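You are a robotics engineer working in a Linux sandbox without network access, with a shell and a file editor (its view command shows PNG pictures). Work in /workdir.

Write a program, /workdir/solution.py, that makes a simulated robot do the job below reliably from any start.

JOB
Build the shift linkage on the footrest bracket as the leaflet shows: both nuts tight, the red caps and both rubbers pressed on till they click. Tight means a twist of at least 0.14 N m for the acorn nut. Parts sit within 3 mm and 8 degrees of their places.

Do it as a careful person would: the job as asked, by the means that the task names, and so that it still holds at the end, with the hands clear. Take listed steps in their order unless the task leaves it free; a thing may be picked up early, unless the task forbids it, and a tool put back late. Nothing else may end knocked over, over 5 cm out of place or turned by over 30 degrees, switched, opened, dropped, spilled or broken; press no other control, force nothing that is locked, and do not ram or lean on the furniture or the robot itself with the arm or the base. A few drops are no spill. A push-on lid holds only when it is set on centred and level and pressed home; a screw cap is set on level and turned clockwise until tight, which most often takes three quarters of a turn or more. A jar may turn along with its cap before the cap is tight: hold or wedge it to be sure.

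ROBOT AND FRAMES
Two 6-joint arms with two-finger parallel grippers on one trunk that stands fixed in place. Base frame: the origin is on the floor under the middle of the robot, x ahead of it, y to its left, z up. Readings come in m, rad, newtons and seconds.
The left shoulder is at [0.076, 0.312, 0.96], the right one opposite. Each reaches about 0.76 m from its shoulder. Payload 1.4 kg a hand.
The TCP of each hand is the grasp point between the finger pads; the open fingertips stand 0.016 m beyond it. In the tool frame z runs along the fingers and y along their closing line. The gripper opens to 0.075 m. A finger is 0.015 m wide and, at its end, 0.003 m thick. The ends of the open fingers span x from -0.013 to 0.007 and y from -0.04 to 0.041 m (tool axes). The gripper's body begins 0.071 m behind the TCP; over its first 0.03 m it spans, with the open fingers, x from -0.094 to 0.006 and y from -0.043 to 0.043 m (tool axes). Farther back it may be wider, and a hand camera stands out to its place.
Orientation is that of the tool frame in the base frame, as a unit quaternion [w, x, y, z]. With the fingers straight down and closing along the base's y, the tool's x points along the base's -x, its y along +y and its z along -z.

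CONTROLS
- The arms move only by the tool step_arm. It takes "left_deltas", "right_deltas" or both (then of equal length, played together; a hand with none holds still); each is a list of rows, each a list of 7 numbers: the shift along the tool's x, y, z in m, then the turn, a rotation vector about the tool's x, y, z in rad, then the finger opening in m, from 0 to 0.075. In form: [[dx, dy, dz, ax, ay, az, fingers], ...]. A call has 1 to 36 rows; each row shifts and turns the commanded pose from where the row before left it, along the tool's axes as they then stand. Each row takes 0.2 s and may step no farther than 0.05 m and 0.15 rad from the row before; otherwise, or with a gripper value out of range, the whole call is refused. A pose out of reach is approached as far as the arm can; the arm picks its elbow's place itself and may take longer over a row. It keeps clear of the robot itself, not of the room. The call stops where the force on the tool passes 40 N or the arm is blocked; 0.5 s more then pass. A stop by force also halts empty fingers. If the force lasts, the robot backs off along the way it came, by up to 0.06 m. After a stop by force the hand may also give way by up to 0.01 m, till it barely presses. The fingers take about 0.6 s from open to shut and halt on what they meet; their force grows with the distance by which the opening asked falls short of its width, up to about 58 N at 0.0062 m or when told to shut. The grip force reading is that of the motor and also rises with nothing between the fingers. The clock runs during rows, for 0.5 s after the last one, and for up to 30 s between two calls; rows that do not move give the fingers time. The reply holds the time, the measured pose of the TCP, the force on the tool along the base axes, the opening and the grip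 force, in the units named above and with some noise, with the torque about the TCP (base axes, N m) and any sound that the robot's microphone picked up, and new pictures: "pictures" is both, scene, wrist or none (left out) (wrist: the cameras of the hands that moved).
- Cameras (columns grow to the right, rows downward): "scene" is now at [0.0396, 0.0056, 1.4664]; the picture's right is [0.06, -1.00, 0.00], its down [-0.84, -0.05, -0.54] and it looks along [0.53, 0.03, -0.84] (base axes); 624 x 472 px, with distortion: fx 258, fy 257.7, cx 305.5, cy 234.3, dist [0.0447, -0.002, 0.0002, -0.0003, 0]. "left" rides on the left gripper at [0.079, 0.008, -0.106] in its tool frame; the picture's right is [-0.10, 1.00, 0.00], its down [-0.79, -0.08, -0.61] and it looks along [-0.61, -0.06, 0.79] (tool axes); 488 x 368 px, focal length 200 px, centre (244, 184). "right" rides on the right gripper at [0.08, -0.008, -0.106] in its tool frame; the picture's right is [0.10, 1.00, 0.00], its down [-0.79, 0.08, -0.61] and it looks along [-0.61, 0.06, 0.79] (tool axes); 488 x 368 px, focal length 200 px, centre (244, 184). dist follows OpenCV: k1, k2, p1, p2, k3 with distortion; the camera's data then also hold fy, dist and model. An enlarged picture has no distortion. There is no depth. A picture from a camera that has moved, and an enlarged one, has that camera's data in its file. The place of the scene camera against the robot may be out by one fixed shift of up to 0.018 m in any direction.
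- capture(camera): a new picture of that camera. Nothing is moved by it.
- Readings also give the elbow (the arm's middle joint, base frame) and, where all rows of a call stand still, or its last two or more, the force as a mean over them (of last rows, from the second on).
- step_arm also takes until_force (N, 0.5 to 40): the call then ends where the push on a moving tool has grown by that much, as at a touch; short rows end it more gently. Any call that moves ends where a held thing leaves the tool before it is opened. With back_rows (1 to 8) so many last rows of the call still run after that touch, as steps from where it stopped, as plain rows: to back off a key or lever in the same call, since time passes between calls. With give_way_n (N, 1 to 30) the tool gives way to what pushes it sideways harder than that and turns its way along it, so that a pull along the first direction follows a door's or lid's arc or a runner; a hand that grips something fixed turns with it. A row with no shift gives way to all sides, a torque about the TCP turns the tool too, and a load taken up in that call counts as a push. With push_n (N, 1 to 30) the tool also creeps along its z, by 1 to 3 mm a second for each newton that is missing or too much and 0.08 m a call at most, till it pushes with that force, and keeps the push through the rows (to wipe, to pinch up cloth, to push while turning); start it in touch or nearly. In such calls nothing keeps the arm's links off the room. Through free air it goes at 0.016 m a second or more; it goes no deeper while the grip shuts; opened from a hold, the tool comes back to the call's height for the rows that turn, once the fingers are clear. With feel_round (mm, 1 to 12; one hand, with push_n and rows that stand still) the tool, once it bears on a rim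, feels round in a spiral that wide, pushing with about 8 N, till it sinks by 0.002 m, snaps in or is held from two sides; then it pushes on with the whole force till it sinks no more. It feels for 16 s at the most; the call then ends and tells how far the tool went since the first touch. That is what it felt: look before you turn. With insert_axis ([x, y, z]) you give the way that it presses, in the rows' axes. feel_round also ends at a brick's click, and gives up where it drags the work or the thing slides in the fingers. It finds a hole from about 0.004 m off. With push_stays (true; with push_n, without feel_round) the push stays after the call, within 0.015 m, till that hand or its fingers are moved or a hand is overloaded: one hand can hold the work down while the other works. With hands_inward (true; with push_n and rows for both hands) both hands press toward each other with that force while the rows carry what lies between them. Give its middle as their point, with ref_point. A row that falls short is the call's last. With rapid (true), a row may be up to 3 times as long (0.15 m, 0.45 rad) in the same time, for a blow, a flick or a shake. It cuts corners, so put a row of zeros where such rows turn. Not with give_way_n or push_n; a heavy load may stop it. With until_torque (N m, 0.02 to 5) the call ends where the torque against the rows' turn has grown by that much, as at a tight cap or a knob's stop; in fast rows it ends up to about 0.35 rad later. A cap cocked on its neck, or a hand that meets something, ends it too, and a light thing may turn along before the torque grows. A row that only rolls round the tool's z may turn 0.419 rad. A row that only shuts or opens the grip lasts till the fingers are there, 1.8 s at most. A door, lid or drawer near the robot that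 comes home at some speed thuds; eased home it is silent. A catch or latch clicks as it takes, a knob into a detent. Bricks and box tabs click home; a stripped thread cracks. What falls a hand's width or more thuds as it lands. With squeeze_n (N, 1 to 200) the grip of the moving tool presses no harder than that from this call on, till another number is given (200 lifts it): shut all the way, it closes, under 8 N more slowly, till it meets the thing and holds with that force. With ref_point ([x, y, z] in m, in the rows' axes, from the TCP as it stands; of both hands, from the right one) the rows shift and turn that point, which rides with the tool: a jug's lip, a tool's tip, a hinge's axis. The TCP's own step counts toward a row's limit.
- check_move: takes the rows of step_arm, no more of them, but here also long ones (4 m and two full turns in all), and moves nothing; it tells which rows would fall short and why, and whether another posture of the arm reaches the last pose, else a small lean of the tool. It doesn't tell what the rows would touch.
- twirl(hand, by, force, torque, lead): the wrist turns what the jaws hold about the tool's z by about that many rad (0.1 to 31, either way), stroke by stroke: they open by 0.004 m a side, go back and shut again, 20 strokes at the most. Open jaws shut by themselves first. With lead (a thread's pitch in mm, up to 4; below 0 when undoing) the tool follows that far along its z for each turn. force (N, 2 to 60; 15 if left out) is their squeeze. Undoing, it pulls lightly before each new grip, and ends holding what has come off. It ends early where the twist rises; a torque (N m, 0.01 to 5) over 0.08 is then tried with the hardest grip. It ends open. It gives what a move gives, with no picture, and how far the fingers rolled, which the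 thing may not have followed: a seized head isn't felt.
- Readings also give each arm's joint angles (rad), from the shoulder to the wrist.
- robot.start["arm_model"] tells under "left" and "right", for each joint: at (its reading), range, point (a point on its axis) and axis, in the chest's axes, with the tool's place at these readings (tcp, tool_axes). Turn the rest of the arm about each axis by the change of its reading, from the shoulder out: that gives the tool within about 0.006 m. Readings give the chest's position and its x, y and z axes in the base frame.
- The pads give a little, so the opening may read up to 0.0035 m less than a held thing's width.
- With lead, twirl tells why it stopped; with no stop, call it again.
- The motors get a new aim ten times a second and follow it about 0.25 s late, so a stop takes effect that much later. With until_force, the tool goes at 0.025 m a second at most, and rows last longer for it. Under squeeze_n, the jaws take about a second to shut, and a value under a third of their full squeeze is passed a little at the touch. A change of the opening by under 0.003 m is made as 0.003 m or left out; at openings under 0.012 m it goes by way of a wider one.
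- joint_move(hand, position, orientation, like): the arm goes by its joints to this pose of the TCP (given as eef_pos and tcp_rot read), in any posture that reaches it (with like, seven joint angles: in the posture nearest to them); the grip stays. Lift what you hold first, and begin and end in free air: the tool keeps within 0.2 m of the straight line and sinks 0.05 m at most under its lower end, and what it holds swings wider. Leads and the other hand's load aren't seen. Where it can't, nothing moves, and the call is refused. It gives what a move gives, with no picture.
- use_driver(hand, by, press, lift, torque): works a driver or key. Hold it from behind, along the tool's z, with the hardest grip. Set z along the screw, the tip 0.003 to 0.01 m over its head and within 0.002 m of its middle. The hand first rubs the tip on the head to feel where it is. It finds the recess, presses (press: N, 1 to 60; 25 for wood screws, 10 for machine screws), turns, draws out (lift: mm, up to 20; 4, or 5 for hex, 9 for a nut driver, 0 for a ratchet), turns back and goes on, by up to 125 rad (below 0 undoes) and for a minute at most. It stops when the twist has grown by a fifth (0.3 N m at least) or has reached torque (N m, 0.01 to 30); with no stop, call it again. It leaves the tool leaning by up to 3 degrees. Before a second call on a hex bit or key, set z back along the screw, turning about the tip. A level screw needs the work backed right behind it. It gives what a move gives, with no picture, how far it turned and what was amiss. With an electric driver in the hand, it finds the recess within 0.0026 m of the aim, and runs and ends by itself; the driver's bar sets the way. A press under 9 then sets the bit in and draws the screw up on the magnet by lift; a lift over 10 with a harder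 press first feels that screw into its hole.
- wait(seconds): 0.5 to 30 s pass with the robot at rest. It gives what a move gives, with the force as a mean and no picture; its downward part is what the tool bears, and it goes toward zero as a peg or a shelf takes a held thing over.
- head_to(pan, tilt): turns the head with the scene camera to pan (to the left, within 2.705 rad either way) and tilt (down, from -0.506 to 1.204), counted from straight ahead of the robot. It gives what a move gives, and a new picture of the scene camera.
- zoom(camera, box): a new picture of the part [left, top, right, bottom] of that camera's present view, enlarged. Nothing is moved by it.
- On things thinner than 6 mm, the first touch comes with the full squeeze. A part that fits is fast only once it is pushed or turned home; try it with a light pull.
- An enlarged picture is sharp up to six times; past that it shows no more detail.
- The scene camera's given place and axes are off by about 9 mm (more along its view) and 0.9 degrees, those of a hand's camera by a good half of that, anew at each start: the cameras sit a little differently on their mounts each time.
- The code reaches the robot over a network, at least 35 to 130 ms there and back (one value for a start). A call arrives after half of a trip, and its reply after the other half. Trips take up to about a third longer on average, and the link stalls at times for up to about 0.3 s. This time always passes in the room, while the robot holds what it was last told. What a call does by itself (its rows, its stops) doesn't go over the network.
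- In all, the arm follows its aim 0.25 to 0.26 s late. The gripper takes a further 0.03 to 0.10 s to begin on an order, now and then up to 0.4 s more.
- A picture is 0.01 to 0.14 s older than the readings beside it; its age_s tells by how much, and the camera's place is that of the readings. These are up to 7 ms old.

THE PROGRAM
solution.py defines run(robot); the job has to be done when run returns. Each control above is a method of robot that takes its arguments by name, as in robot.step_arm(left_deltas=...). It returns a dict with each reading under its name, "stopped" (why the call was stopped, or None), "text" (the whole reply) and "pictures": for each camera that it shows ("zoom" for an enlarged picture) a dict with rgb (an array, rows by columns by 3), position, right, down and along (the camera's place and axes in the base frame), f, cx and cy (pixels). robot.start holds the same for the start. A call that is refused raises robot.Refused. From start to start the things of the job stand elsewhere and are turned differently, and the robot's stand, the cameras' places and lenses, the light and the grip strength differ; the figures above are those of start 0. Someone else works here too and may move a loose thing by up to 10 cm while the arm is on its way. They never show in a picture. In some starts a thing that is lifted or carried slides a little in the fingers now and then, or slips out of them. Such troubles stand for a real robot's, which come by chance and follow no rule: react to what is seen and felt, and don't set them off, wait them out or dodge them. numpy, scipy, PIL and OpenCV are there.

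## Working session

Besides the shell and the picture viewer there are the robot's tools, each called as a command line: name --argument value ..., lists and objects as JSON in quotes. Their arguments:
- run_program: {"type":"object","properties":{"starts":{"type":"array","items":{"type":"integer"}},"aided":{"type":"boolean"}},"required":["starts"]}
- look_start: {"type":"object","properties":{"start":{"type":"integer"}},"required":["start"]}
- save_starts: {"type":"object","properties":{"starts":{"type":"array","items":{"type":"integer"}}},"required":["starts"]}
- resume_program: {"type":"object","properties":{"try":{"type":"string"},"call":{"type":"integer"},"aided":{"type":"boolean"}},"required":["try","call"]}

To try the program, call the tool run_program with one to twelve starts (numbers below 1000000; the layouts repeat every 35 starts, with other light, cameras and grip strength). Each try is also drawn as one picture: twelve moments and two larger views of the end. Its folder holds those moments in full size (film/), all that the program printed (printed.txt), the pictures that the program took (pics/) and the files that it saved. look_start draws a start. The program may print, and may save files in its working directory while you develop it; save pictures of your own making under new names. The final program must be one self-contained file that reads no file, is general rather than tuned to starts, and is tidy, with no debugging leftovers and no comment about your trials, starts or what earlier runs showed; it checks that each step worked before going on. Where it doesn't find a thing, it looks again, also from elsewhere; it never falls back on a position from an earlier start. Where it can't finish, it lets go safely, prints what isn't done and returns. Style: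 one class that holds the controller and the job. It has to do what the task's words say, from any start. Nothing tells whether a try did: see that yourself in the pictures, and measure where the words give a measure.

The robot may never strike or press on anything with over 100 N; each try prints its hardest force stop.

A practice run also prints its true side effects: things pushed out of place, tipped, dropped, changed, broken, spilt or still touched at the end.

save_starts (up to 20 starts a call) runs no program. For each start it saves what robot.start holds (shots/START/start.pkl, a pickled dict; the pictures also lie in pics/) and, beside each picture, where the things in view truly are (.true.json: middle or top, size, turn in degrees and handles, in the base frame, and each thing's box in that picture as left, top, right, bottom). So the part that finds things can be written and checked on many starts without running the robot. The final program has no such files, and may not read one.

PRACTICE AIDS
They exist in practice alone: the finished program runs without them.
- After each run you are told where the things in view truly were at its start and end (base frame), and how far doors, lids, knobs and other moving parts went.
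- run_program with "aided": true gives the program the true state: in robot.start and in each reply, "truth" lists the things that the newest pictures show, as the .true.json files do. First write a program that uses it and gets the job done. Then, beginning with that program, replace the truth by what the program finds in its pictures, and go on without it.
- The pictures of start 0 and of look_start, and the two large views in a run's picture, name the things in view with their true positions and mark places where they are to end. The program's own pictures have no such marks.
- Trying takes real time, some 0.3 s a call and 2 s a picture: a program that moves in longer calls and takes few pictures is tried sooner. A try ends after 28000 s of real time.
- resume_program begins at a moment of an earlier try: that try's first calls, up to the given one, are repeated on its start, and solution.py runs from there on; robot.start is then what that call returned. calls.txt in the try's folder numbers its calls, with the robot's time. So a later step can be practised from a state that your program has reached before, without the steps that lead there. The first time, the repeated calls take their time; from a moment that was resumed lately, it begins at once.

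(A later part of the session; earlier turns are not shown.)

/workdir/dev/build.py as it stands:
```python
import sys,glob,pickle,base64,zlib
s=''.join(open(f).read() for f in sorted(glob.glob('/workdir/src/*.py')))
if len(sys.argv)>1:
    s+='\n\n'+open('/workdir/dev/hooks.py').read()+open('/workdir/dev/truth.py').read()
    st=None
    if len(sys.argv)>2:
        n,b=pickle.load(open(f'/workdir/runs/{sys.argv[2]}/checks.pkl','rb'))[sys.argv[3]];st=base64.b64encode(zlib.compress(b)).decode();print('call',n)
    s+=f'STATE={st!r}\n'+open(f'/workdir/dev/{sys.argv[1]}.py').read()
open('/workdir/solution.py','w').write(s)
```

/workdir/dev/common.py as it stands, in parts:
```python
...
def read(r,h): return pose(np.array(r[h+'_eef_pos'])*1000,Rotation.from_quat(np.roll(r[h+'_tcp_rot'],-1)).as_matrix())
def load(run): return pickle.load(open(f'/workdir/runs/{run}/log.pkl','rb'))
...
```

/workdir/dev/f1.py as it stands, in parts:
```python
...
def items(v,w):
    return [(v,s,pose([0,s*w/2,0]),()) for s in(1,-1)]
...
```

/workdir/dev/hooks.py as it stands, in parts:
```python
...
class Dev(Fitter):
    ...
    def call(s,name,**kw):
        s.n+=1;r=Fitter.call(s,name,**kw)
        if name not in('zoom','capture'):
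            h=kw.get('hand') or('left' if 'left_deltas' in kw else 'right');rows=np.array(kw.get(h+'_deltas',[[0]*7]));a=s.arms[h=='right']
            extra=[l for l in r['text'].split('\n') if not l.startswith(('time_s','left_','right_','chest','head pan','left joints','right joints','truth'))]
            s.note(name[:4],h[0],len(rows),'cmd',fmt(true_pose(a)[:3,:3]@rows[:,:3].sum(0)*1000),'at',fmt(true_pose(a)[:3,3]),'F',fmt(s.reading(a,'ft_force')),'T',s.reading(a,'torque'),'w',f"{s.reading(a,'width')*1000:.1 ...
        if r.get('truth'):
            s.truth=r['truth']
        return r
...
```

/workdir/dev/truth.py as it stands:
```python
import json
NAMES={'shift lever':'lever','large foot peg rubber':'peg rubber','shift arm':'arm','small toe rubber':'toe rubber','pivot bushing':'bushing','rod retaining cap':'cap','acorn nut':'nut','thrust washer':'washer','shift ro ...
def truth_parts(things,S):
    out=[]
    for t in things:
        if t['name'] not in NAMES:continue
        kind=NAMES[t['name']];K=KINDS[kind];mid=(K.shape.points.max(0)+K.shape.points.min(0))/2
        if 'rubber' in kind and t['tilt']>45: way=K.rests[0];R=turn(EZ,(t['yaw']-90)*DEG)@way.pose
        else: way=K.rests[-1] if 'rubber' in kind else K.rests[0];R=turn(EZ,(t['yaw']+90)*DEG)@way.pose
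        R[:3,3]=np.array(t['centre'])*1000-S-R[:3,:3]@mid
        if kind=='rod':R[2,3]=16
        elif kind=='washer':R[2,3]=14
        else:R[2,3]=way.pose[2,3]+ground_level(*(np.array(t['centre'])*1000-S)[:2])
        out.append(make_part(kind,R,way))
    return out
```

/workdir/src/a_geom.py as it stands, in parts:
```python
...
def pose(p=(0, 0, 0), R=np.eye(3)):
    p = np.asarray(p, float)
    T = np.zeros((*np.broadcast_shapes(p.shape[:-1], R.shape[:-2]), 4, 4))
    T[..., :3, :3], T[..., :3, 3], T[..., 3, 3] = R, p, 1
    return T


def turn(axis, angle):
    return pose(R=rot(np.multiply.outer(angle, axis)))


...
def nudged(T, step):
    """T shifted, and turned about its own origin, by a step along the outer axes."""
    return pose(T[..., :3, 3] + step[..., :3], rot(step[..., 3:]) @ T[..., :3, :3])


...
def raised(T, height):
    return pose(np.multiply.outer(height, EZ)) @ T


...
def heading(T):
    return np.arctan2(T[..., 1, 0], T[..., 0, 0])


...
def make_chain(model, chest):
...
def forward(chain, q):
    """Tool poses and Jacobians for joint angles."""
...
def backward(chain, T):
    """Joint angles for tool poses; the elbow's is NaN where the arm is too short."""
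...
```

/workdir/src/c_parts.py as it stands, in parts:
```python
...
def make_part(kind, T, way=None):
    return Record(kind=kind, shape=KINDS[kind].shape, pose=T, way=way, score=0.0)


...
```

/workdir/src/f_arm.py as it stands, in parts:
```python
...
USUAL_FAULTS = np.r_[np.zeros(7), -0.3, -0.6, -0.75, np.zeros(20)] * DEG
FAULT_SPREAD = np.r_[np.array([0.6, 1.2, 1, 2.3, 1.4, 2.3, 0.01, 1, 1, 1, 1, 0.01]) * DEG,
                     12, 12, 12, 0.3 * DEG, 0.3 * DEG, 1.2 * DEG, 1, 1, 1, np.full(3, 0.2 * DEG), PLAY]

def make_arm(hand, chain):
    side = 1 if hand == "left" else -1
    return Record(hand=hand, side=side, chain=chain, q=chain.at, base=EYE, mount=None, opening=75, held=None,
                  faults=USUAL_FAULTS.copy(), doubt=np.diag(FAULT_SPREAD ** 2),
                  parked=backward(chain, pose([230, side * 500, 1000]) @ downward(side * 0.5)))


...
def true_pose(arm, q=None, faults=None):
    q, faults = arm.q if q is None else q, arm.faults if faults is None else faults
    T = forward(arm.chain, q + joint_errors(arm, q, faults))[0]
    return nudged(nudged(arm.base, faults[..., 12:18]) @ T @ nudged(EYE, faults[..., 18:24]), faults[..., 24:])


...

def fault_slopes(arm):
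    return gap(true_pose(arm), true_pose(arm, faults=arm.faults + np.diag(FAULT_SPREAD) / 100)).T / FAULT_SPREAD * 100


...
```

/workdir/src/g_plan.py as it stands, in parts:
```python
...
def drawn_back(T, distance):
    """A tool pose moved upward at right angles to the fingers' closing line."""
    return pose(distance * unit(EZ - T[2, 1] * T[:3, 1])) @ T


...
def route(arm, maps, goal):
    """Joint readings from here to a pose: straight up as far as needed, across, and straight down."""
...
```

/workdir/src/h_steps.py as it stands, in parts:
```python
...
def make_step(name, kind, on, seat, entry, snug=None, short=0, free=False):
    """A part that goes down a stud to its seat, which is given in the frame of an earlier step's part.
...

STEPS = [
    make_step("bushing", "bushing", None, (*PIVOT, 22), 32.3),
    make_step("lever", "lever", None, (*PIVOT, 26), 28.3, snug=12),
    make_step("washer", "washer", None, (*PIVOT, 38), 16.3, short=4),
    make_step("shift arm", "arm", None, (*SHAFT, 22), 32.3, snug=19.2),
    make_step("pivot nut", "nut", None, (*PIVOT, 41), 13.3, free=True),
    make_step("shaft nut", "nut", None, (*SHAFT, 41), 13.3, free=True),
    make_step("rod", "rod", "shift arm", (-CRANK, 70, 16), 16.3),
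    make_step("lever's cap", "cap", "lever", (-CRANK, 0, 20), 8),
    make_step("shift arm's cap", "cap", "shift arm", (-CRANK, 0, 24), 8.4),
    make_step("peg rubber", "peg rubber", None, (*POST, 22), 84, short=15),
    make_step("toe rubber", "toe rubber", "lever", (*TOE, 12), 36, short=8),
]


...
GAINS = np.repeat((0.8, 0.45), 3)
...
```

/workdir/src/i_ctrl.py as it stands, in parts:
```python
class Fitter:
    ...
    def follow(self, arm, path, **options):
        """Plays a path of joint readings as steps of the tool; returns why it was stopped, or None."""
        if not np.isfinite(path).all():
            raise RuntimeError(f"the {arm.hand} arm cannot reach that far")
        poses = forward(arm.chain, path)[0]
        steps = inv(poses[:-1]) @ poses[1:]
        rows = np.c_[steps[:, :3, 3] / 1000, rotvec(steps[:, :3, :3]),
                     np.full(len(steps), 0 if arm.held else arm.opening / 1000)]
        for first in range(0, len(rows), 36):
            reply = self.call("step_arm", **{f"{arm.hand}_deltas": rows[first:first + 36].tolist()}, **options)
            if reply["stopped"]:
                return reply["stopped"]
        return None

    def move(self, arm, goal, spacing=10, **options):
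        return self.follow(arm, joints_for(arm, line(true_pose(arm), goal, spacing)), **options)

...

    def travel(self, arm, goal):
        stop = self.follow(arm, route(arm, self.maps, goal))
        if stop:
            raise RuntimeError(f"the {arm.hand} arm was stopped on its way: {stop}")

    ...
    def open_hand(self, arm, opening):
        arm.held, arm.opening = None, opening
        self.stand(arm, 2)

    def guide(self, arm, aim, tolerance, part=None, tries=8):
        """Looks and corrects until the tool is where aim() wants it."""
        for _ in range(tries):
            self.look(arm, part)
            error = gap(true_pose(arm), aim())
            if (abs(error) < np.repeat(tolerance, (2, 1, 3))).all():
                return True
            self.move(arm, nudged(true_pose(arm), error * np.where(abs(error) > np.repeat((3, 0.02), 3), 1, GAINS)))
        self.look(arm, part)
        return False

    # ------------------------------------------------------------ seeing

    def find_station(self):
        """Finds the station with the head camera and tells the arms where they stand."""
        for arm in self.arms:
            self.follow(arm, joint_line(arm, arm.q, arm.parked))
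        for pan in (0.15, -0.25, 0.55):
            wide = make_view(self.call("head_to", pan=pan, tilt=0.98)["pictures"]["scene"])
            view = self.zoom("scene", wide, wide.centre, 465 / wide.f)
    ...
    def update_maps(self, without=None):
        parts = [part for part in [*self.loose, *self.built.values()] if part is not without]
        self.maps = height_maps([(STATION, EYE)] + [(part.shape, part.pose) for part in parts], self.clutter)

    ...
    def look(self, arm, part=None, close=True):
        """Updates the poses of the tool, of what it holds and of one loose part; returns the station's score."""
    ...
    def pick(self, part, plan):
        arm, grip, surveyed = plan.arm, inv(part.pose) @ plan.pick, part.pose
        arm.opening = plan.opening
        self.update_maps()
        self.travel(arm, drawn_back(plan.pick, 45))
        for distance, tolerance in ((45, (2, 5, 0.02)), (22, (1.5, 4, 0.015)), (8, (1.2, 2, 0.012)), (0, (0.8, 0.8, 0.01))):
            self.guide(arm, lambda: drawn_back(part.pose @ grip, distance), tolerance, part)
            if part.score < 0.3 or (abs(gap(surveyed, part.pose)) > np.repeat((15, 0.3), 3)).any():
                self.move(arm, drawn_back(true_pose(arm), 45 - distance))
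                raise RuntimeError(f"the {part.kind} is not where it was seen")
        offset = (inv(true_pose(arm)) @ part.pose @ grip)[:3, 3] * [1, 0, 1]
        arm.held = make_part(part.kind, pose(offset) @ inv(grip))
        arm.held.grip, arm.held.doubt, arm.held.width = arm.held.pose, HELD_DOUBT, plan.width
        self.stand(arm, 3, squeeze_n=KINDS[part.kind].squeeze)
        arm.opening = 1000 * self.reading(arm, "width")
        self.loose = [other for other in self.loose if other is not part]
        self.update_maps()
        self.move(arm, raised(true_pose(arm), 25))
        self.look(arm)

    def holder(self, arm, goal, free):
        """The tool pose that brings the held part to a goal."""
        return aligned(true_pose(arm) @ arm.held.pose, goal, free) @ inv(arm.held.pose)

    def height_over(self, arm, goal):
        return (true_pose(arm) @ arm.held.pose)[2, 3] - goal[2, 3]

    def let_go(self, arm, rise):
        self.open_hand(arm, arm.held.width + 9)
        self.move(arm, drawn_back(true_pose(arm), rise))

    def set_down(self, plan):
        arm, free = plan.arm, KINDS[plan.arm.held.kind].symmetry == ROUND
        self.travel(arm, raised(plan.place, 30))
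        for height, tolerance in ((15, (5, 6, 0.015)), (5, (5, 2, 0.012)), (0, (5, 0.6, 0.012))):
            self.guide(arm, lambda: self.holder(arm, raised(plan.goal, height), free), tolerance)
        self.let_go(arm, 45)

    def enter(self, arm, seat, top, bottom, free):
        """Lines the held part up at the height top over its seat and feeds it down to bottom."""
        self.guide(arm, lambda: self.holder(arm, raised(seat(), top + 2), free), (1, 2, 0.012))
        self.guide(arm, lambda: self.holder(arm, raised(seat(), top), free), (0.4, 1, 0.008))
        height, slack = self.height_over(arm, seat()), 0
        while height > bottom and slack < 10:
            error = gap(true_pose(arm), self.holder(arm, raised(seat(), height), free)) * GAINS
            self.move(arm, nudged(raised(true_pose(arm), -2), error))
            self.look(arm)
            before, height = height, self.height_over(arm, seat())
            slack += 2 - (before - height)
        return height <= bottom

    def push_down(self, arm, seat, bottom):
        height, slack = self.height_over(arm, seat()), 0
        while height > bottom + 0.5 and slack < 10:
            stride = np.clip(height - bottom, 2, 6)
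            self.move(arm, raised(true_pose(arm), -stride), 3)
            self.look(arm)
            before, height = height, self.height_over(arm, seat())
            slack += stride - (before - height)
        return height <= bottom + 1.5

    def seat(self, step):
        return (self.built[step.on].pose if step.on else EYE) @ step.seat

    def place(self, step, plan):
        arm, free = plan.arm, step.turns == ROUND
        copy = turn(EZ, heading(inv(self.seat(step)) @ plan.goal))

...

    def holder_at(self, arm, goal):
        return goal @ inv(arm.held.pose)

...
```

View /workdir/start0/pics/000_scene.png

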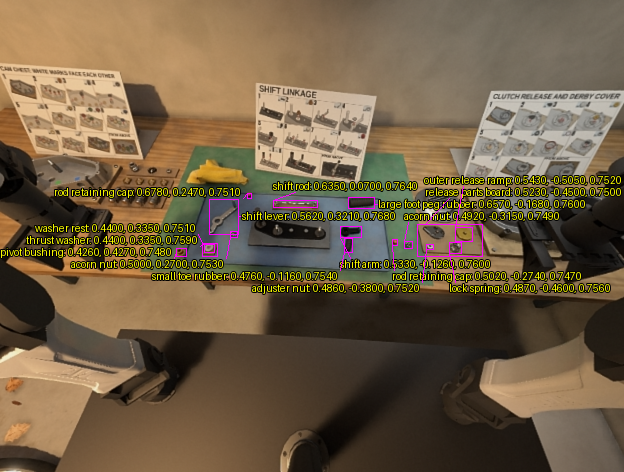

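```bash
cd /workdir; ls runs/012_start1 runs/011_start1 runs/013_start1; cat runs/012_start1/printed.txt; grep -v "^ *[0-9]* head" runs/012_start1/log.txt | cut -c1-230 | tail -75
```

```text
runs/011_start1:
calls.txt
checks.pkl
film
film.png
heads.pkl
log.txt
looks.pkl
pics
printed.txt
solution.py

runs/012_start1:
calls.txt
checks.pkl
film
film.png
heads.pkl
log.txt
looks.pkl
pics
printed.txt
solution.py

runs/013_start1:
calls.txt
film
film.png
pics
printed.txt
solution.py
158 the bushing does not go home
  45     look sc 0.79/844 d [-0.3 1.5 -2.0 0.3 -0.2 0.3]
  46 step r 36 cmd [-336.2 -576.5 15.2] at [-145.6 -564.1 249.9] F [0.2 -0.3 0.2] T [-0.05  0.01 -0.02] w 75.1/0   
  47 step r 4 cmd [-41.2 -12.1 9.8] at [-187.6 -576.5 259.2] F [1.2 -1.1 0.7] T [0.   0.03 0.  ] w 75.1/0   
  47 CHECKPOINT ready
  47 STEP bushing
  55 PICK bushing left cost 0.2 direct from [-30.0 349.0 -4.0] z [-0.0 0.0 -10.0] x [0.2 -10.0 -0.0] place z [-0.0 -0.0 -10.0] x [0.0 10.0 -0.0] open 32.6
  56 step l 13 cmd [162.3 35.9 -192.7] at [-29.5 350.1 66.4] F [-0.8 -0.4 0.8] T [0.01 0.02 0.02] w 32.5/0   
  58     look sc 0.48/484 d [2.8 1.3 -2.4 -0.6 0.0 -0.4] bushing 0.84 at [-39.0 354.5 -3.9] 121.0
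  59 step l 2 cmd [-12.5 2.8 -0.2] at [-39.7 351.0 60.1] F [0.9 0.8 -0.6] T [0.01 0.03 0.02] w 32.5/0   
  61     look sc 0.48/482 d [1.5 -0.9 -1.3 -0.1 0.1 -0.3] bushing 0.89 at [-37.8 354.4 -3.8] 121.0
  62 step l 1 cmd [0.2 4.7 4.9] at [-39.6 354.3 62.7] F [0.8 1.4 0.3] T [-0.03  0.    0.04] w 32.5/0   
  64     look sc 0.56/469 d [0.7 -1.5 -0.8 -0.2 -0.0 0.0] bushing 0.90 at [-37.6 351.8 -3.7] 121.0
  66     look sc 0.54/470 d [0.0 0.1 -0.1 -0.1 0.0 -0.0] bushing 0.89 at [-37.6 351.7 -3.7] 121.0
  67 step l 3 cmd [1.0 -0.3 -20.6] at [-35.3 355.7 47.1] F [0.7 -0.3 0.3] T [0.   0.01 0.01] w 32.5/0   
  69     look sc 0.68/482 d [-0.6 -0.8 0.5 -0.1 -0.1 0.2] bushing 0.87 at [-38.1 351.2 -3.8] 121.0
  70 step l 1 cmd [-1.7 -3.3 -6.8] at [-37.3 352.8 40.1] F [0.2 0.5 0.6] T [-0.05 -0.01 -0.02] w 32.5/0   
  72     look sc 0.63/490 d [-0.1 -0.2 0.4 -0.0 0.0 0.0] bushing 0.83 at [-38.0 351.3 -3.9] 121.0
  74     look sc 0.62/492 d [-0.0 0.0 -0.0 -0.1 -0.0 -0.0] bushing 0.86 at [-38.0 351.2 -3.9] 121.0
  75 step l 2 cmd [-0.5 -0.8 -13.6] at [-38.2 352.6 27.0] F [0.3 -0.4 1.4] T [-0.04 -0.03  0.02] w 32.5/0   
  77     look sc 0.54/500 d [0.4 -0.8 0.1 0.0 0.0 -0.1] bushing 0.81 at [-38.2 351.3 -4.0] 121.0
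  79     look sc 0.57/505 d [-0.0 -0.0 0.0 -0.0 -0.0 -0.0] bushing 0.80 at [-38.2 351.4 -4.0] 121.0
  80 step l 1 cmd [-0.4 -0.0 -8.6] at [-39.4 350.8 18.2] F [-0.8 0.9 0.6] T [-0.02  0.03 -0.01] w 32.5/0   
  82     look sc 0.50/508 d [-0.4 -0.1 -0.1 -0.0 0.1 0.0] bushing 0.76 at [-38.4 351.3 -4.0] 121.0
  83 step l 1 cmd [1.1 0.9 0.3] at [-40.4 350.8 17.3] F [-1.1 -0.4 -0.6] T [0.01 0.02 0.  ] w 32.5/0   
  85     look sc 0.51/508 d [0.3 -0.1 -0.2 -0.1 0.1 -0.0] bushing 0.76 at [-38.6 351.1 -4.0] 121.0
  86 step l 1 cmd [1.1 0.7 1.1] at [-37.6 351.7 18.3] F [-0.1 -0.4 0.8] T [-0.03 -0.03  0.02] w 32.5/0   
  88     look sc 0.56/504 d [-0.1 0.4 0.0 0.0 0.0 0.1] bushing 0.78 at [-38.6 351.3 -4.0] 121.0
  89 step l 1 cmd [-0.8 -0.3 0.1] at [-37.6 352.0 18.5] F [0.0 1.3 -0.1] T [0.02 0.04 0.03] w 32.5/0   
  91     look sc 0.52/502 d [-0.0 0.0 -0.1 0.0 0.0 0.0] bushing 0.75 at [-38.6 351.3 -4.0] 121.0
  92 step l 1 cmd [-0.8 -0.3 0.2] at [-38.1 353.1 18.7] F [-0.6 -1.1 0.3] T [-0.01 -0.04  0.  ] w 32.5/0   
  94     look sc 0.54/507 d [0.5 -1.1 -0.3 -0.0 0.1 -0.1] bushing 0.80 at [-38.6 351.3 -4.0] 121.0
  95 step l 1 cmd [-0.7 -0.2 0.1] at [-38.7 351.0 17.8] F [2.0 0.8 -1.1] T [ 0.01 -0.01  0.01] w 32.5/0   
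  97     look sc 0.52/509 d [-0.2 0.2 0.1 0.0 0.0 0.1] bushing 0.76 at [-38.5 351.3 -4.0] 121.0
  98 step l 3 cmd [0.0 0.0 0.0] at [-39.8 351.1 17.5] F [0.4 0.0 -0.6] T [ 0.01 -0.02  0.02] w 16.8/28 {'squeeze_n': 30}  
  99 step l 3 cmd [0.4 0.1 24.6] at [-41.9 349.0 39.7] F [-1.0 -0.2 -0.9] T [ 0.   -0.01  0.03] w 16.8/29   
 101     look sc 0.60/490 d [-0.7 0.6 0.2 -0.0 -0.0 0.1] held 0.74 slid [-0.6 -0.0 0.1 -0.2 -0.9 -0.0] at [-42.8 350.2 17.9] tilt [1.0 -0.7] yaw 120.9
 102 step l 36 cmd [-171.4 -29.5 133.5] at [-4.5 43.8 176.2] F [-1.2 0.4 0.1] T [-0.01  0.01 -0.01] w 16.8/28   
 103 step l 5 cmd [0.1 1.5 -79.4] at [-3.2 42.9 100.2] F [-0.5 -0.2 0.0] T [-0.01  0.    0.05] w 16.8/28   
 105     look sc 0.67/1352 d [2.7 3.0 -0.9 -0.0 1.0 -0.0] held 0.79 slid [0.2 -0.1 -0.5 -0.2 0.7 0.1] at [-0.6 46.6 77.9] tilt [-0.5 -1.8] yaw -89.8
 106 step l 2 cmd [-4.3 -6.3 -18.2] at [-4.6 41.3 81.9] F [0.8 0.6 0.2] T [ 0.01  0.01 -0.02] w 16.8/28   
 108     look sc 0.67/1308 d [0.5 1.2 -0.3 0.1 0.2 0.1] held 0.80 slid [0.5 0.1 -1.2 0.2 -0.7 0.1] at [-4.0 42.7 60.9] tilt [0.8 1.0] yaw -89.7
 109 step l 1 cmd [-0.9 -3.0 -1.3] at [-5.5 38.4 79.2] F [0.2 -0.4 -0.2] T [-0.04  0.02 -0.03] w 16.8/28   
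 111     look sc 0.67/1324 d [-0.2 0.2 -0.3 -0.1 -0.0 0.0] held 0.75 slid [0.4 0.1 -1.1 0.1 -0.8 0.0] at [-5.5 38.8 58.2] tilt [0.4 0.8] yaw -89.8
 112 step l 1 cmd [0.2 0.8 0.9] at [-5.7 38.8 79.0] F [0.2 -0.5 0.7] T [ 0.02 -0.01 -0.01] w 16.8/28   
 114     look sc 0.66/1330 d [-0.0 -0.2 -0.1 -0.0 0.0 -0.1] held 0.76 slid [0.4 0.1 -1.2 0.1 -0.9 -0.0] at [-5.5 38.8 58.2] tilt [0.4 0.9] yaw -89.7
 115 step l 1 cmd [0.2 0.7 0.9] at [-5.7 39.3 79.1] F [-0.2 0.6 -0.1] T [ 0.03  0.   -0.03] w 16.8/28   
 117     look sc 0.68/1321 d [0.2 0.0 0.3 0.0 0.0 0.0] held 0.77 slid [0.5 0.2 -1.3 0.2 -1.0 0.0] at [-5.0 39.8 58.8] tilt [0.2 0.3] yaw -89.7
 119     look sc 0.68/1313 d [0.0 -0.0 0.0 -0.0 0.0 -0.0] held 0.73 slid [0.5 0.3 -1.2 0.1 -0.9 0.0] at [-4.9 39.7 58.7] tilt [0.1 0.3] yaw -89.7
 120 step l 1 cmd [-0.1 0.2 -1.1] at [-5.8 38.9 78.9] F [-1.1 1.1 0.6] T [ 0.03  0.02 -0.01] w 16.8/28   
 122     look sc 0.67/1323 d [0.1 0.4 -0.2 -0.0 0.0 -0.0] held 0.79 slid [0.4 0.1 -1.2 0.2 -0.9 0.1] at [-5.3 39.8 58.0] tilt [0.3 0.2] yaw -89.7
 123 step l 1 cmd [0.1 0.1 -2.0] at [-5.9 39.3 78.0] F [0.4 0.1 -0.3] T [0.   0.02 0.02] w 16.8/28   
 125     look sc 0.67/1312 d [0.2 0.0 -0.1 -0.0 -0.1 0.0] held 0.75 slid [0.4 0.1 -1.2 0.2 -1.0 0.1] at [-5.3 39.8 57.2] tilt [0.4 0.3] yaw -89.7
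 126 step l 1 cmd [0.1 0.1 -2.0] at [-5.5 39.4 76.2] F [1.7 -0.2 -0.7] T [0.   0.02 0.  ] w 16.8/28   
 128     look sc 0.68/1304 d [-0.1 0.1 -0.2 0.0 0.1 0.1] held 0.77 slid [0.6 0.1 -1.3 0.2 -0.8 0.1] at [-5.0 40.2 55.5] tilt [-0.0 -0.2] yaw -89.8
 129 step l 1 cmd [-0.0 -0.1 -2.0] at [-4.9 39.9 75.2] F [0.2 -0.8 0.0] T [-0.02  0.02  0.02] w 16.8/28   
 131     look sc 0.67/1331 d [-0.8 -0.4 -0.2 -0.0 -0.1 -0.1] held 0.74 slid [0.5 0.1 -1.2 0.2 -0.7 0.1] at [-5.1 40.1 54.3] tilt [-0.1 -0.2] yaw -89.8
 132 step l 1 cmd [0.1 -0.0 -2.0] at [-5.9 38.5 71.9] F [0.8 -0.9 0.4] T [-0.02  0.01  0.  ] w 16.8/28   
 134     look sc 0.68/1300 d [0.7 0.7 0.9 -0.1 0.0 0.1] held 0.70 slid [0.4 0.3 -1.2 0.1 -0.9 0.1] at [-4.6 39.7 52.2] tilt [-0.0 0.0] yaw -89.8
 135 step l 1 cmd [-0.3 0.2 -2.0] at [-5.5 39.3 71.4] F [0.6 -0.3 -0.2] T [0.04 0.05 0.04] w 16.8/28   
 137     look sc 0.66/1286 d [0.1 0.1 -0.4 0.1 0.1 -0.0] held 0.75 slid [0.2 -0.0 -0.9 0.3 -1.1 0.0] at [-5.1 39.8 50.0] tilt [0.2 0.0] yaw -89.7
 138 step l 3 cmd [-0.1 0.1 -5.9] at [-5.5 39.3 64.3] F [-0.3 0.8 -0.6] T [-0.01  0.   -0.02] w 16.8/28   
 140     look sc 0.67/1219 d [0.1 0.3 0.1 -0.1 -0.0 0.0] held 0.74 slid [0.4 0.2 -0.9 -0.0 -0.8 0.0] at [-4.8 40.0 43.5] tilt [-0.3 -0.1] yaw -89.7
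 141 step l 3 cmd [-0.0 0.0 -5.9] at [-4.8 40.0 58.6] F [0.0 0.0 -0.6] T [0.02 0.06 0.  ] w 16.8/28   
 143     look sc 0.64/1186 d [-0.7 -0.3 -0.1 0.0 0.2 -0.0] held 0.73 slid [0.3 0.0 -1.3 0.1 -1.3 0.0] at [-5.1 40.2 37.9] tilt [-0.0 0.4] yaw -89.6
 144 step l 3 cmd [-0.1 0.0 -5.9] at [-5.6 39.1 52.8] F [0.6 -0.5 -0.1] T [ 0.03  0.   -0.02] w 16.8/28   
 146     look sc 0.63/1181 d [0.2 0.5 0.1 -0.0 -0.1 -0.0] held 0.68 slid [0.1 -0.0 -0.9 0.1 -1.3 0.0] at [-5.1 40.0 31.9] tilt [-0.0 0.3] yaw -89.7
 147 step l 3 cmd [-0.1 0.0 -5.9] at [-5.5 39.4 48.2] F [0.0 1.0 2.2] T [-0.03  0.05 -0.01] w 16.8/28   
 149     look sc 0.62/1122 d [0.1 0.3 0.1 0.0 -0.0 -0.0] held 0.58 slid [1.4 0.2 -0.4 -0.1 2.8 0.1] at [-4.2 41.1 26.9] tilt [-2.3 -3.2] yaw -89.7
 150 step l 2 cmd [-0.0 0.0 -4.8] at [-5.2 39.7 48.0] F [-0.9 0.7 3.9] T [-0.09  0.05  0.  ] w 16.8/28   
 152     look sc 0.61/1133 d [-0.2 0.0 0.3 0.0 0.1 0.0] held 0.55 slid [1.2 0.2 -0.3 -0.1 2.6 0.0] at [-4.3 40.9 26.7] tilt [-2.3 -3.0] yaw -89.6
 153 step l 2 cmd [-0.0 0.0 -4.6] at [-5.2 39.9 48.1] F [-1.4 -0.2 5.6] T [-0.02  0.11  0.02] w 16.8/28   
 155     look sc 0.61/1156 d [0.0 -0.2 -0.0 -0.1 -0.1 -0.0] held 0.61 slid [1.0 0.2 -0.1 -0.1 1.8 0.0] at [-4.3 40.7 26.4] tilt [-1.9 -2.4] yaw -89.6
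 156 step l 2 cmd [-0.0 0.0 -4.3] at [-5.1 39.6 47.9] F [-1.9 0.1 5.8] T [-0.03  0.15 -0.01] w 16.8/28   
 158     look sc 0.61/1152 d [-0.0 0.0 0.2 0.0 -0.1 0.0] held 0.49 slid [2.0 0.2 1.2 0.2 -0.8 0.1] at [-3.7 41.6 25.1] tilt [-0.5 -0.4] yaw -89.7
 158 the bushing does not go home
```

```bash
cd /workdir; ls pics | head -30; ls tmp | head -60; cat runs/013_start1/printed.txt | cut -c1-220 | head -40
```

```text
a.png
b.png
fing.pkl
hands0.pkl
hands1.pkl
heads.pkl
o0
o1
obs2.pkl
s0.png
s1.png
s10.png
s11.png
s12.png
s13.png
s14.png
s15.png
s16.png
s17.png
s18.png
s19.png
s2.png
s3.png
s4.png
s5.png
s6.png
s7.png
s8.png
s9.png
scene.pkl
{} 130.3 [0.4126, 0.116, 0.7892] [-1.8, 0.1, 11.0] None []
{} 131.3 [0.4127, 0.1162, 0.7888] [-3.2, -1.3, 13.6] None []
{} 132.3 [0.4124, 0.116, 0.7887] [-2.1, -0.8, 14.4] None []
{} 133.3 [0.4124, 0.1161, 0.7882] [-4.0, -0.1, 16.6] None []
{} 134.3 [0.4125, 0.116, 0.7879] [-6.3, -0.1, 19.3] None []
{} 135.3 [0.4125, 0.116, 0.7876] [-6.6, -0.4, 22.1] None []
{} 136.4 [0.4125, 0.1156, 0.7874] [-8.2, 0.1, 24.8] None []
{} 137.4 [0.4126, 0.1156, 0.787] [-8.7, 0.6, 28.1] None []
{'push_n': 15} 140.0 [0.4126, 0.1159, 0.7879] [-5.0, -0.1, 16.9] None []
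{'push_n': 25} 142.6 [0.4128, 0.1158, 0.7873] [-6.3, -0.7, 24.3] None []
{} 143.6 [0.4128, 0.1158, 0.7873] [-7.1, 0.5, 23.7] None []
{} 144.8 [0.4178, 0.1131, 0.7877] [-4.6, -0.9, 22.9] None []
{} 146.4 [0.4147, 0.1143, 0.79] [-1.6, -0.8, 1.5] None []
```

```bash
cd /workdir; tail -22 runs/013_start1/calls.txt | cut -c1-300; cat runs/013_start1/solution.py | tail -30; python3 - <<'E'
import pickle
s=pickle.load(open('/workdir/shots/1/start.pkl','rb'))
print(s.keys()); print(s['text'][:3000])
E
```

```text
151 126.4 s capture
152 126.5 s zoom
153 127.6 s step_arm
154 127.8 s capture
155 127.9 s zoom
156 129.0 s step_arm
157 129.1 s capture
158 129.3 s zoom
159 130.3 s step_arm
160 131.3 s step_arm
161 132.3 s step_arm
162 133.3 s step_arm
163 134.3 s step_arm
164 135.3 s step_arm
165 136.4 s step_arm
166 137.4 s step_arm
167 140.0 s step_arm
168 142.6 s step_arm
169 143.6 s step_arm
170 144.8 s step_arm
171 146.4 s step_arm
172 146.5 s capture
import numpy as np
def run(robot):
    def go(rows,**k):
        r=robot.step_arm(left_deltas=rows,**k)
        ex=[l for l in r['text'].split('\n') if not l.startswith(('time_s','left_','right_','chest','head pan','left joints','right joints','truth'))]
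        print(k,r['time_s'],r['left_eef_pos'],r['left_ft_force'],r['stopped'],ex)
    for k in range(8):go([[0,0,.0025,0,0,0,0]]*2)
    go([[0]*7]*10,push_n=15)
    go([[0]*7]*10,push_n=25)
    go([[0]*7]*2)
    go([[0]*6+[.03]]*3)
    go([[0,0,-.01,0,0,0,.03]]*5)
    robot.capture(camera='left')
dict_keys(['stopped', 'text', 'time_s', 'left_eef_pos', 'left_tcp_rot', 'left_ft_force', 'left_torque', 'left_width', 'left_grip_force', 'left_joint angles', 'left_elbow', 'right_eef_pos', 'right_tcp_rot', 'right_ft_force', 'right_torque', 'right_width', 'right_grip_force', 'right_joint angles', 'right_elbow', 'chest position', 'chest axes', 'head pan, tilt', 'pictures', 'arm_model'])
time_s: 0.0
left_eef_pos: [0.3048, 0.1333, 1.0062]
left_tcp_rot: [-0.001, 0.002, 1.0, -0.003]
left_ft_force: [0.9, -0.4, -0.5]
left_torque: [0.01, 0.0, 0.02]
left_width: 0.0751
left_grip_force: 0.1
left_joint angles: [0.52, 0.241, 0.0, 1.452, 1.449, 1.566, 0.517]
left_elbow: [0.132, 0.2591, 1.2161]
right_eef_pos: [0.3126, -0.1192, 0.9679]
right_tcp_rot: [0.004, -0.002, 1.0, -0.001]
right_ft_force: [0.3, 0.5, 0.8]
right_torque: [-0.01, 0.0, 0.0]
right_width: 0.0751
right_grip_force: 0.0
right_joint angles: [0.55, 0.284, 0.0, 1.546, 1.306, 1.574, 0.548]
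right_elbow: [0.1401, -0.2511, 1.2129]
chest position: [0.0001, 0.0001, 0.96]
chest axes: [[1.0, -0.0002, 0.0], [0.0002, 1.0, 0.0], [0.0, 0.0, 1.0]]
head pan, tilt: [0.152, 1.04]
```

```bash
cd /workdir; cat > solution.py <<'E'
import numpy as np,pickle
def run(robot):
    log=[(None,{k:v for k,v in robot.start.items() if k!='pictures'})]
    def go(rows,**k):
        r=robot.step_arm(left_deltas=rows,**k);log.append((rows,r))
    z=[0]*7
    go([z]*3)
    for ax,amp in((2,.012),(2,.012),(0,.008),(0,-.016),(0,.008),(1,.008),(1,-.016),(1,.008),(2,.012),(3,.03),(3,-.06),(3,.03),(4,.03),(4,-.06),(4,.03),(2,.012),(2,-.024),(2,-.024)):
        r=[0.]*7;r[ax]=amp/2;go([r,r,z,z,z])
    pickle.dump(log,open('log.pkl','wb'))
    print(log[-1][1]['text'])
E
```

```text
(no output)
```

resume_program --try "012_start1" --call 149

```text
start 1: the program ran to its end; ended at 155 s after 19 calls; force stops 0; side effects: sl bush is still touched; picture: runs/014_start1/film.png
truly, at the start (base frame, m): pivot bushing middle [0.385, 0.429, 0.748], turned 31.0 degrees; shift lever middle [0.462, 0.321, 0.768], turned -105.0 degrees; thrust washer middle [0.34, 0.335, 0.759], turned -90.0 degrees; shift arm middle [0.438, -0.101, 0.76], turned 99.0 degrees; shift rod middle [0.535, 0.07, 0.764], turned -90.0 degrees; acorn nut middle [0.421, 0.25, 0.753], turned 61.0 degrees; acorn nut middle [0.354, -0.307, 0.749], turned 111.0 degrees; rod retaining cap middle [0.54, 0.25, 0.751], turned -90.0 degrees; rod retaining cap middle [0.446, -0.184, 0.751], turned 149.0 degrees; small toe rubber middle [0.61, -0.109, 0.75], turned -8.0 degrees; large foot peg rubber middle [0.48, -0.228, 0.76], turned 95.0 degrees; footrest bracket middle [0.415, 0.08, 0.797],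 turned -90.0 degrees; blue job tray middle [0.44, 0.08, 0.746], turned -90.0 degrees; washer rest middle [0.34, 0.335, 0.751], turned -90.0 degrees; adjuster nut middle [0.386, -0.38, 0.752], turned -90.0 degrees; rod rest middle [0.535, 0.07, 0.752], turned -90.0 degrees
truly, at the end (base frame, m): pivot bushing middle [0.411, 0.12, 0.778], turned 177.0 degrees; shift lever middle [0.462, 0.321, 0.768], turned -105.0 degrees; thrust washer middle [0.34, 0.335, 0.759], turned -90.0 degrees; shift arm middle [0.438, -0.101, 0.76], turned 99.0 degrees; shift rod middle [0.535, 0.07, 0.764], turned -90.0 degrees; acorn nut middle [0.421, 0.25, 0.753], turned 61.0 degrees; acorn nut middle [0.354, -0.307, 0.749], turned 111.0 degrees; rod retaining cap middle [0.446, -0.184, 0.751], turned 149.0 degrees; small toe rubber middle [0.61, -0.109, 0.75], turned -8.0 degrees; large foot peg rubber middle [0.48, -0.228, 0.76], turned 95.0 degrees; footrest bracket middle [0.415, 0.08, 0.797], turned -90.0 degrees; blue job tray middle [0.44, 0.08, 0.746], turned -90.0 degrees; rod rest middle [0.535, 0.07, 0.752], turned -90.0 degrees; washer rest middle [0.34, 0.335, 0.751], turned -90.0 degrees; lock spring middle [0.387, -0.46, 0.756], turned -90.0 degrees; adjuster nut middle [0.386, -0.38, 0.752], turned -90.0 degrees
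time_s: 155.4
left_eef_pos: [0.4131, 0.1164, 0.7897]
left_tcp_rot: [-0.007, 0.881, 0.473, 0.015]
left_ft_force: [0.2, -1.9, 1.3]
left_mean force: [0.35, -0.68, 1.81]
left_torque: [0.04, 0.01, 0.04]
left_width: 0.0168
left_grip_force: 27.3
left_joint angles: [0.604, 0.672, 0.0, 1.717, 0.75, 1.604, -1.552]
left_elbow: [0.212, 0.1947, 1.1658]
right_eef_pos: [0.2313, -0.4966, 0.9987]
right_tcp_rot: [0.004, 0.248, 0.969, -0.004]
right_ft_force: [0.3, -0.4, -0.2]
right_mean force: [0.13, -0.07, -0.06]
right_torque: [-0.02, -0.02, 0.0]
right_width: 0.0751
right_grip_force: 0.0
right_joint angles: [-0.803, 0.108, 0.0, 1.635, 1.389, 1.573, -0.302]
right_elbow: [0.0941, -0.335, 1.2218]
left joints allow a turn about the tool's z of: [0.349, -3.665]
chest position: [0.0001, 0.0001, 0.96]
chest axes: [[1.0, 0.0, 0.0], [0.0, 1.0, 0.0], [0.0, 0.0, 1.0]]
head pan, tilt: [0.148, 0.979]
```

```bash
cd /workdir; cat > dev/p1.py <<'E'
exec(open('/workdir/dev/common.py').read())
L=load('014_start1');S=pickle.load(open('shots/1/start.pkl','rb'))
ch=make_chain(S['arm_model']['left'],np.array(S['chest position']))
C=read(L[0][1],'left');q0=backward(ch,C);D=[];Tq=[]
for rows,r in L[1:]:
    for w in rows:C=C@pose(np.array(w[:3])*1000,rot(w[3:6]))
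    T=read(r,'left');q=backward(ch,T);qc=backward(ch,C);J=forward(ch,q)[1].copy();J[:3]/=1000
    w=np.r_[r['left_mean force'],r['left_torque']];tau=J.T@w
    D.append(qc-q);Tq.append(tau)
    print((gap(T,C)/[1,1,1,DEG,DEG,DEG]).round(1),'w',w,'dq',((qc-q)/DEG).round(1),'tau',tau, 'moved',(gap(read(L[0][1],'left'),T)/[1,1,1,DEG,DEG,DEG]).round(1))
D=np.array(D);Tq=np.array(Tq)
for j in range(6):
    a,b=np.polyfit(D[:,j],Tq[:,j],1);print(j,round(a,1),round(b,2),np.std(Tq[:,j]-a*D[:,j]-b).round(3),np.std(Tq[:,j]).round(2))
E
python3 dev/p1.py
```

```text
[0. 0. 0. 0. 0. 0.] w [ 0.18  0.02  1.4  -0.01  0.04  0.03] dq [0. 0. 0. 0. 0. 0.] tau [-0.07 -0.52 -0.32 -0.    0.05  0.02] moved [0. 0. 0. 0. 0. 0.]
[ -0.3  -0.2 -11.   -0.1   0.1   0. ] w [-1.32  0.05  6.64  0.    0.1   0.  ] dq [ 0.   1.3  0.6 -1.9 -0.1  0. ] tau [ 0.23 -2.22 -0.9   0.35  0.14  0.05] moved [ 0.4  0.3 -1.   0.1 -0.1 -0. ]
[ -0.8  -0.5 -22.2  -0.6   0.6  -0.4] w [-2.93 -0.35 12.25  0.02  0.17  0.03] dq [-0.2  2.7  1.1 -3.6 -0.8 -0.6] tau [ 0.63 -4.06 -1.59  0.68  0.19  0.12] moved [ 1.   0.8 -1.8  0.6 -0.6  0.4]
[  3.    5.4 -22.1  -0.6   0.6  -0.1] w [-4.59 -1.64 13.13  0.06  0.11  0.06] dq [-1.2  2.7  1.  -3.6 -0.8 -1.3] tau [ 1.36 -4.31 -1.56  0.81 -0.03  0.18] moved [ 1.6  1.5 -1.8  0.6 -0.6  0.1]
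[ -3.8  -5.  -22.4  -1.3   1.2  -0.5] w [-1.62  0.32 10.69  0.05  0.17 -0.01] dq [ 0.2  2.7  0.9 -3.4 -1.8 -0.3] tau [ 0.2  -3.58 -1.51  0.53  0.38  0.05] moved [-0.4 -1.4 -1.7  1.3 -1.2  0.5]
[ -0.7  -0.4 -22.   -1.3   1.2  -0.6] w [-2.69 -0.21 12.82  0.08  0.14  0.07] dq [-0.6  2.6  0.9 -3.3 -1.8 -1.2] tau [ 0.5  -4.28 -1.74  0.66  0.36  0.15] moved [ 0.9  0.7 -2.   1.3 -1.2  0.6]
[  5.4  -4.7 -21.8  -2.3   0.1  -0.5] w [-5.39  1.08 12.37 -0.14 -0.08  0.  ] dq [-0.7  2.8  0.5 -4.5 -1.9 -1.2] tau [ 0.61 -3.92 -0.81  1.13  0.2   0.24] moved [ 1.4  0.5 -2.2  2.3 -0.1  0.5]
[ -6.9   3.5 -22.3  -0.7   2.2  -0.2] w [-1.2  -1.55 12.31  0.09  0.19  0.03] dq [-0.6  2.3  1.6 -2.5 -1.8 -0.8] tau [ 0.74 -4.38 -2.38  0.17  0.28  0.01] moved [ 0.4  1.2 -1.7  0.7 -2.2  0.2]
[ -0.6  -0.6 -22.   -1.3   1.4  -0.1] w [-3.98  0.15 12.17  0.07  0.15  0.04] dq [-0.6  2.8  0.5 -2.9 -1.8 -0.7] tau [ 0.64 -3.82 -1.13  0.95  0.25  0.18] moved [ 0.8  0.9 -2.   1.3 -1.4  0.1]
[ -0.6  -0.5 -33.4  -1.5   1.1   0. ] w [-4.97 -0.26 18.22  0.04  0.3   0.03] dq [-0.7  4.1  1.4 -5.4 -1.9 -0.7] tau [ 0.98 -5.88 -2.06  1.22  0.3   0.19] moved [ 0.9  0.9 -2.6  1.5 -1.1 -0. ]
[ -0.8  -0.4 -33.1  -1.3   1.5  -0.1] w [-6.08  1.12 17.27 -0.23 -0.13 -0.01] dq [-0.7  4.3  0.8 -4.6 -1.9 -0.8] tau [ 0.73 -5.74 -1.68  1.21  0.35  0.26] moved [ 1.1  0.8 -2.9  2.3 -0.1  0.1]
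[ -0.4  -0.7 -33.5  -2.    0.7  -0.1] w [-4.03 -1.21 19.18  0.18  0.32  0.05] dq [-0.7  3.8  2.1 -6.4 -2.1 -0.8] tau [ 1.12 -6.36 -2.71  0.91  0.43  0.13] moved [ 0.7  1.1 -2.5  1.  -2.2  0.1]
[ -0.6  -0.6 -33.2  -1.6   1.3  -0.3] w [-4.83  0.27 18.27  0.02  0.3   0.  ] dq [-0.8  4.1  1.3 -5.2 -2.1 -1. ] tau [ 0.79 -5.87 -2.01  1.25  0.38  0.17] moved [ 0.9  1.  -2.8  1.6 -1.3  0.3]
[ -0.7  -0.5 -33.4  -1.1   0.8  -0.3] w [-5.07  0.26 18.42 -0.17  0.3   0.02] dq [-0.4  4.1  1.5 -5.6 -1.4 -0.7] tau [ 0.82 -6.01 -2.07  1.19  0.26  0.2 ] moved [ 1.   0.9 -2.6  2.5 -1.8  0.3]
[ -1.   -1.  -33.1  -2.5   1.8  -0.1] w [-4.73 -1.49 19.38  0.16  0.23  0.04] dq [-1.1  3.9  1.4 -5.3 -3.1 -1.2] tau [ 1.35 -6.46 -2.63  1.02  0.33  0.16] moved [ 1.3  1.4 -2.9  1.1 -0.8  0.1]
[ -0.9  -0.8 -33.2  -1.5   1.   -0.1] w [-3.28 -0.43 18.73  0.04  0.38 -0.03] dq [-0.6  4.   1.5 -5.5 -1.8 -0.7] tau [ 0.78 -6.26 -2.66  0.93  0.41  0.06] moved [ 1.2  1.2 -2.8  1.5 -1.   0.1]
[ -0.7  -0.6 -44.5  -1.6   1.   -0.1] w [-7.    0.01 25.13 -0.05  0.42  0.  ] dq [-0.6  5.5  1.9 -7.5 -1.8 -0.7] tau [ 1.28 -8.1  -2.75  1.72  0.36  0.24] moved [ 1.1  1.1 -3.5  1.6 -1.   0.1]
[ -1.3  -0.7 -21.7  -1.5   1.   -0.1] w [-2.19 -0.95 12.41  0.06  0.26  0.02] dq [-0.6  2.4  1.2 -3.6 -1.8 -0.7] tau [ 0.72 -4.19 -1.88  0.56  0.2   0.07] moved [ 1.5  1.  -2.3  1.5 -1.   0.1]
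[-1.4 -1.3  1.  -0.9  0.7 -0.1] w [ 0.35 -0.68  1.81  0.04  0.01  0.04] dq [-0.2 -0.3 -0.   0.4 -1.1 -0.3] tau [ 0.14 -0.76 -0.6  -0.13  0.06  0.01] moved [ 1.4  1.3 -1.   0.9 -0.7  0.1]
0 -55.6 0.19 0.2 0.39
1 -74.8 -0.71 0.406 1.89
2 -70.0 -0.45 0.206 0.71
3 -12.2 -0.04 0.192 0.46
4 -7.4 0.06 0.088 0.13
5 -7.5 0.04 0.063 0.08
```

```bash
cd /workdir; ls -l --time-style=full-iso runs/012_start1/pics | awk '{print $7,$9}' | sed -n '2,6p;100,106p'; ls runs/012_start1/pics | wc -l; ls -l --time-style=full-iso runs/012_start1/ runs/011_start1 runs/013_start1| awk '{print $7,$9}'; du -sh runs; df -h /workdir | tail -1
```

```text
00:00:00.000000000 000_left.json
00:00:00.000000000 000_left.png
00:00:00.000000000 000_right.json
00:00:00.000000000 000_right.png
00:00:00.000000000 000_scene.json
00:00:00.000000000 075_zoom.json
00:00:00.000000000 075_zoom.png
00:00:00.000000000 077_left.json
00:00:00.000000000 077_left.png
00:00:00.000000000 078_zoom.json
00:00:00.000000000 078_zoom.png
00:00:00.000000000 081_left.json
224
 
 
00:00:00.000000000 calls.txt
01:33:04.806554002 checks.pkl
01:33:09.785162384 film
00:00:00.000000000 film.png
01:33:04.807368293 heads.pkl
01:33:04.805619590 log.txt
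01:33:04.805728381 looks.pkl
01:33:04.234107249 pics
01:33:04.801162146 printed.txt
01:31:51.810741910 solution.py
 
 
 
00:00:00.000000000 calls.txt
01:35:54.944584757 checks.pkl
01:36:34.477172170 film
00:00:00.000000000 film.png
01:35:54.945457688 heads.pkl
01:35:54.941579542 log.txt
01:35:54.941741673 looks.pkl
01:35:54.835474424 pics
01:35:54.937170279 printed.txt
01:33:34.351532817 solution.py
 
 
 
00:00:00.000000000 calls.txt
01:40:37.361183781 film
00:00:00.000000000 film.png
01:40:02.458587351 pics
01:40:01.908551861 printed.txt
01:37:29.879348880 solution.py
1.1G	runs
/dev/vda        252G  2.6G   79G   4% /
```

```bash
cd /workdir; rm -rf runs/00[2-9]*/pics runs/01[0-4]*/pics; python3 - <<'E'
import re
p='/workdir/src/h_steps.py';s=open(p).read()
a=s.index('STEPS = [');b=s.index(']\n',a)+2
s=s[:a]+'''STEPS = [
    make_step("bushing", "bushing", None, (*PIVOT, 26), 29.8),
    make_step("lever", "lever", None, (*PIVOT, 30), 25.8, snug=12),
    make_step("washer", "washer", None, (*PIVOT, 42), 13.8, short=4),
    make_step("shift arm", "arm", None, (*SHAFT, 26), 29.8, snug=16.7),
    make_step("pivot nut", "nut", None, (*PIVOT, 45), 10.8, free=True),
    make_step("shaft nut", "nut", None, (*SHAFT, 45), 10.8, free=True),
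    make_step("rod", "rod", "shift arm", (-CRANK, 70, 16), 16.3),
    make_step("lever's cap", "cap", "lever", (-CRANK, 0, 20), 8),
    make_step("shift arm's cap", "cap", "shift arm", (-CRANK, 0, 24), 8.4),
    make_step("peg rubber", "peg rubber", None, (*POST, 26), 80.5, short=15),
    make_step("toe rubber", "toe rubber", "lever", (*TOE, 12), 36, short=8),
]
'''+s[b:]
open(p,'w').write(s)
p='/workdir/src/f_arm.py';s=open(p).read()
s=s.replace('''                  faults=USUAL_FAULTS.copy(), doubt=np.diag(FAULT_SPREAD ** 2),
''','''                  faults=USUAL_FAULTS.copy(), doubt=np.diag(FAULT_SPREAD ** 2), strain=np.zeros(6),
''')
s=s.replace('''

def make_arm(''','''STIFFNESS = np.repeat((80e3, 10e3), 3)  # N mm for each rad by which a joint's aim leads its reading


def make_arm(''')
s=s.replace('''def fault_slopes(arm):''','''def load_slopes(arm, point):
    """The joint torques that make the tool push along, and twist about, the work frame's axes at a point."""
    steps = gap(true_pose(arm) @ pose(point), true_pose(arm, arm.q + np.eye(6) * 1e-3) @ pose(point))
    return steps * 1e3


def fault_slopes(arm):''')
open(p,'w').write(s)
p='/workdir/src/i_ctrl.py';s=open(p).read()
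s=s.replace('''        poses = forward(arm.chain, path)[0]
''','''        poses = forward(arm.chain, path + arm.strain)[0]
''')
s=s.replace('''            if reply["stopped"]:
                return reply["stopped"]
        return None
''','''            if reply["stopped"]:
                arm.strain = np.zeros(6)
                return reply["stopped"]
        arm.strain = arm.strain + path[-1] - arm.q
        return None
''')
s=s.replace('''    def travel(self, arm, goal):
        stop = self.follow(arm, route(arm, self.maps, goal))
''','''    def bear(self, arm, force, point=(0, 0, 0), rows=3):
        """Aims the joints so that a point of the tool presses straight down; with no force they relax."""
        strain = load_slopes(arm, point) @ [0, 0, -force, 0, 0, 0] / STIFFNESS
        return self.follow(arm, np.linspace(arm.q, arm.q + strain - arm.strain, rows + 1))

    def travel(self, arm, goal):
        arm.strain = np.zeros(6)
        stop = self.follow(arm, route(arm, self.maps, goal))
        arm.strain = np.zeros(6)
''')
a=s.index('    def guide(');b=s.index('    # ------------------------------------------------------------ seeing')
s=s[:a]+'''    def guide(self, arm, aim, tolerance, part=None, tries=7):
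        """Corrects and looks until the tool is where aim() wants it."""
        for _ in range(tries):
            error = gap(true_pose(arm), aim())
            if (abs(error) < np.repeat(tolerance, (2, 1, 3))).all():
                return
            self.move(arm, nudged(true_pose(arm), error * np.where(abs(error) > np.repeat((3, 0.02), 3), 1, GAINS)))
            self.look(arm, part)

'''+s[b:]
s=s.replace('''        for distance, tolerance in ((45, (2, 5, 0.02)), (22, (1.5, 4, 0.015)), (8, (1.2, 2, 0.012)), (0, (0.8, 0.8, 0.01))):
''','''        self.look(arm, part)
        for distance, tolerance in ((30, (3, 5, 0.02)), (10, (1.8, 3, 0.015)), (0, (1.2, 1, 0.012))):
''')
a=s.index('    def let_go(');b=s.index('    def holder_at(')
s=s[:a]+'''    def let_go(self, arm, rise):
        self.bear(arm, 0)
        self.open_hand(arm, arm.held.width + 9)
        self.move(arm, drawn_back(true_pose(arm), rise))

    def set_down(self, plan):
        arm, free = plan.arm, KINDS[plan.arm.held.kind].symmetry == ROUND
        self.travel(arm, raised(plan.place, 30))
        self.look(arm)
        for height, tolerance in ((10, (5, 3, 0.015)), (0, (5, 0.8, 0.012))):
            self.guide(arm, lambda: self.holder(arm, raised(plan.goal, height), free), tolerance)
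        self.let_go(arm, 45)

    def line_up(self, arm, seat, height, free):
        self.guide(arm, lambda: self.holder(arm, raised(seat(), height + 1), free), (1, 2, 0.012))
        self.guide(arm, lambda: self.holder(arm, raised(seat(), height), free), (0.5, 1.2, 0.008))

    def feed(self, arm, seat, bottom, free, stride):
        """Lowers the held part toward a height over its seat, in line with it; False if it is held up."""
        height, slack = self.height_over(arm, seat()), 0
        while height > bottom and slack < 8:
            drop = np.clip(height - bottom + 1, 2, stride)
            error = gap(true_pose(arm), self.holder(arm, raised(seat(), height), free)) * GAINS
            self.move(arm, nudged(raised(true_pose(arm), -drop), error), 3)
            self.look(arm)
            before, height = height, self.height_over(arm, seat())
            slack += drop - (before - height)
        return height <= bottom + 1

    def seat(self, step):
        return (self.built[step.on].pose if step.on else EYE) @ step.seat

    def place(self, step, plan):
        arm, free = plan.arm, step.turns == ROUND
        copy = turn(EZ, heading(inv(self.seat(step)) @ plan.goal))

        def seat():
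            return self.seat(step) @ copy

        self.travel(arm, self.holder_at(arm, raised(plan.goal, step.rise)))
        self.look(arm)
        for height in sorted({step.entry, step.snug}, reverse=True):
            self.line_up(arm, seat, height + 3, free)
            arm.held.doubt = None
        if not self.feed(arm, seat, step.snug - 3, free, 2.5):
            raise RuntimeError(f"the {step.name} does not go on")
        if not self.feed(arm, seat, step.short + 0.5, free, 8):
            raise RuntimeError(f"the {step.name} does not go home")
        self.built[step.name] = make_part(step.kind, seat())
        self.let_go(arm, 40)
        self.update_maps()
        self.look(arm)

'''+s[b:]
open(p,'w').write(s)
E
sed -i "s/'F',fmt(s.reading(a,'ft_force'))/'S',fmt(np.linalg.solve(load_slopes(a,(0,0,0)),a.strain*STIFFNESS)[:3]),'F',fmt(s.reading(a,'ft_force'))/; s/'left joints','right joints','truth'/'truth'/" dev/hooks.py
python3 dev/build.py r1 && python3 -c "import solution"
```

```text
(no output)
```

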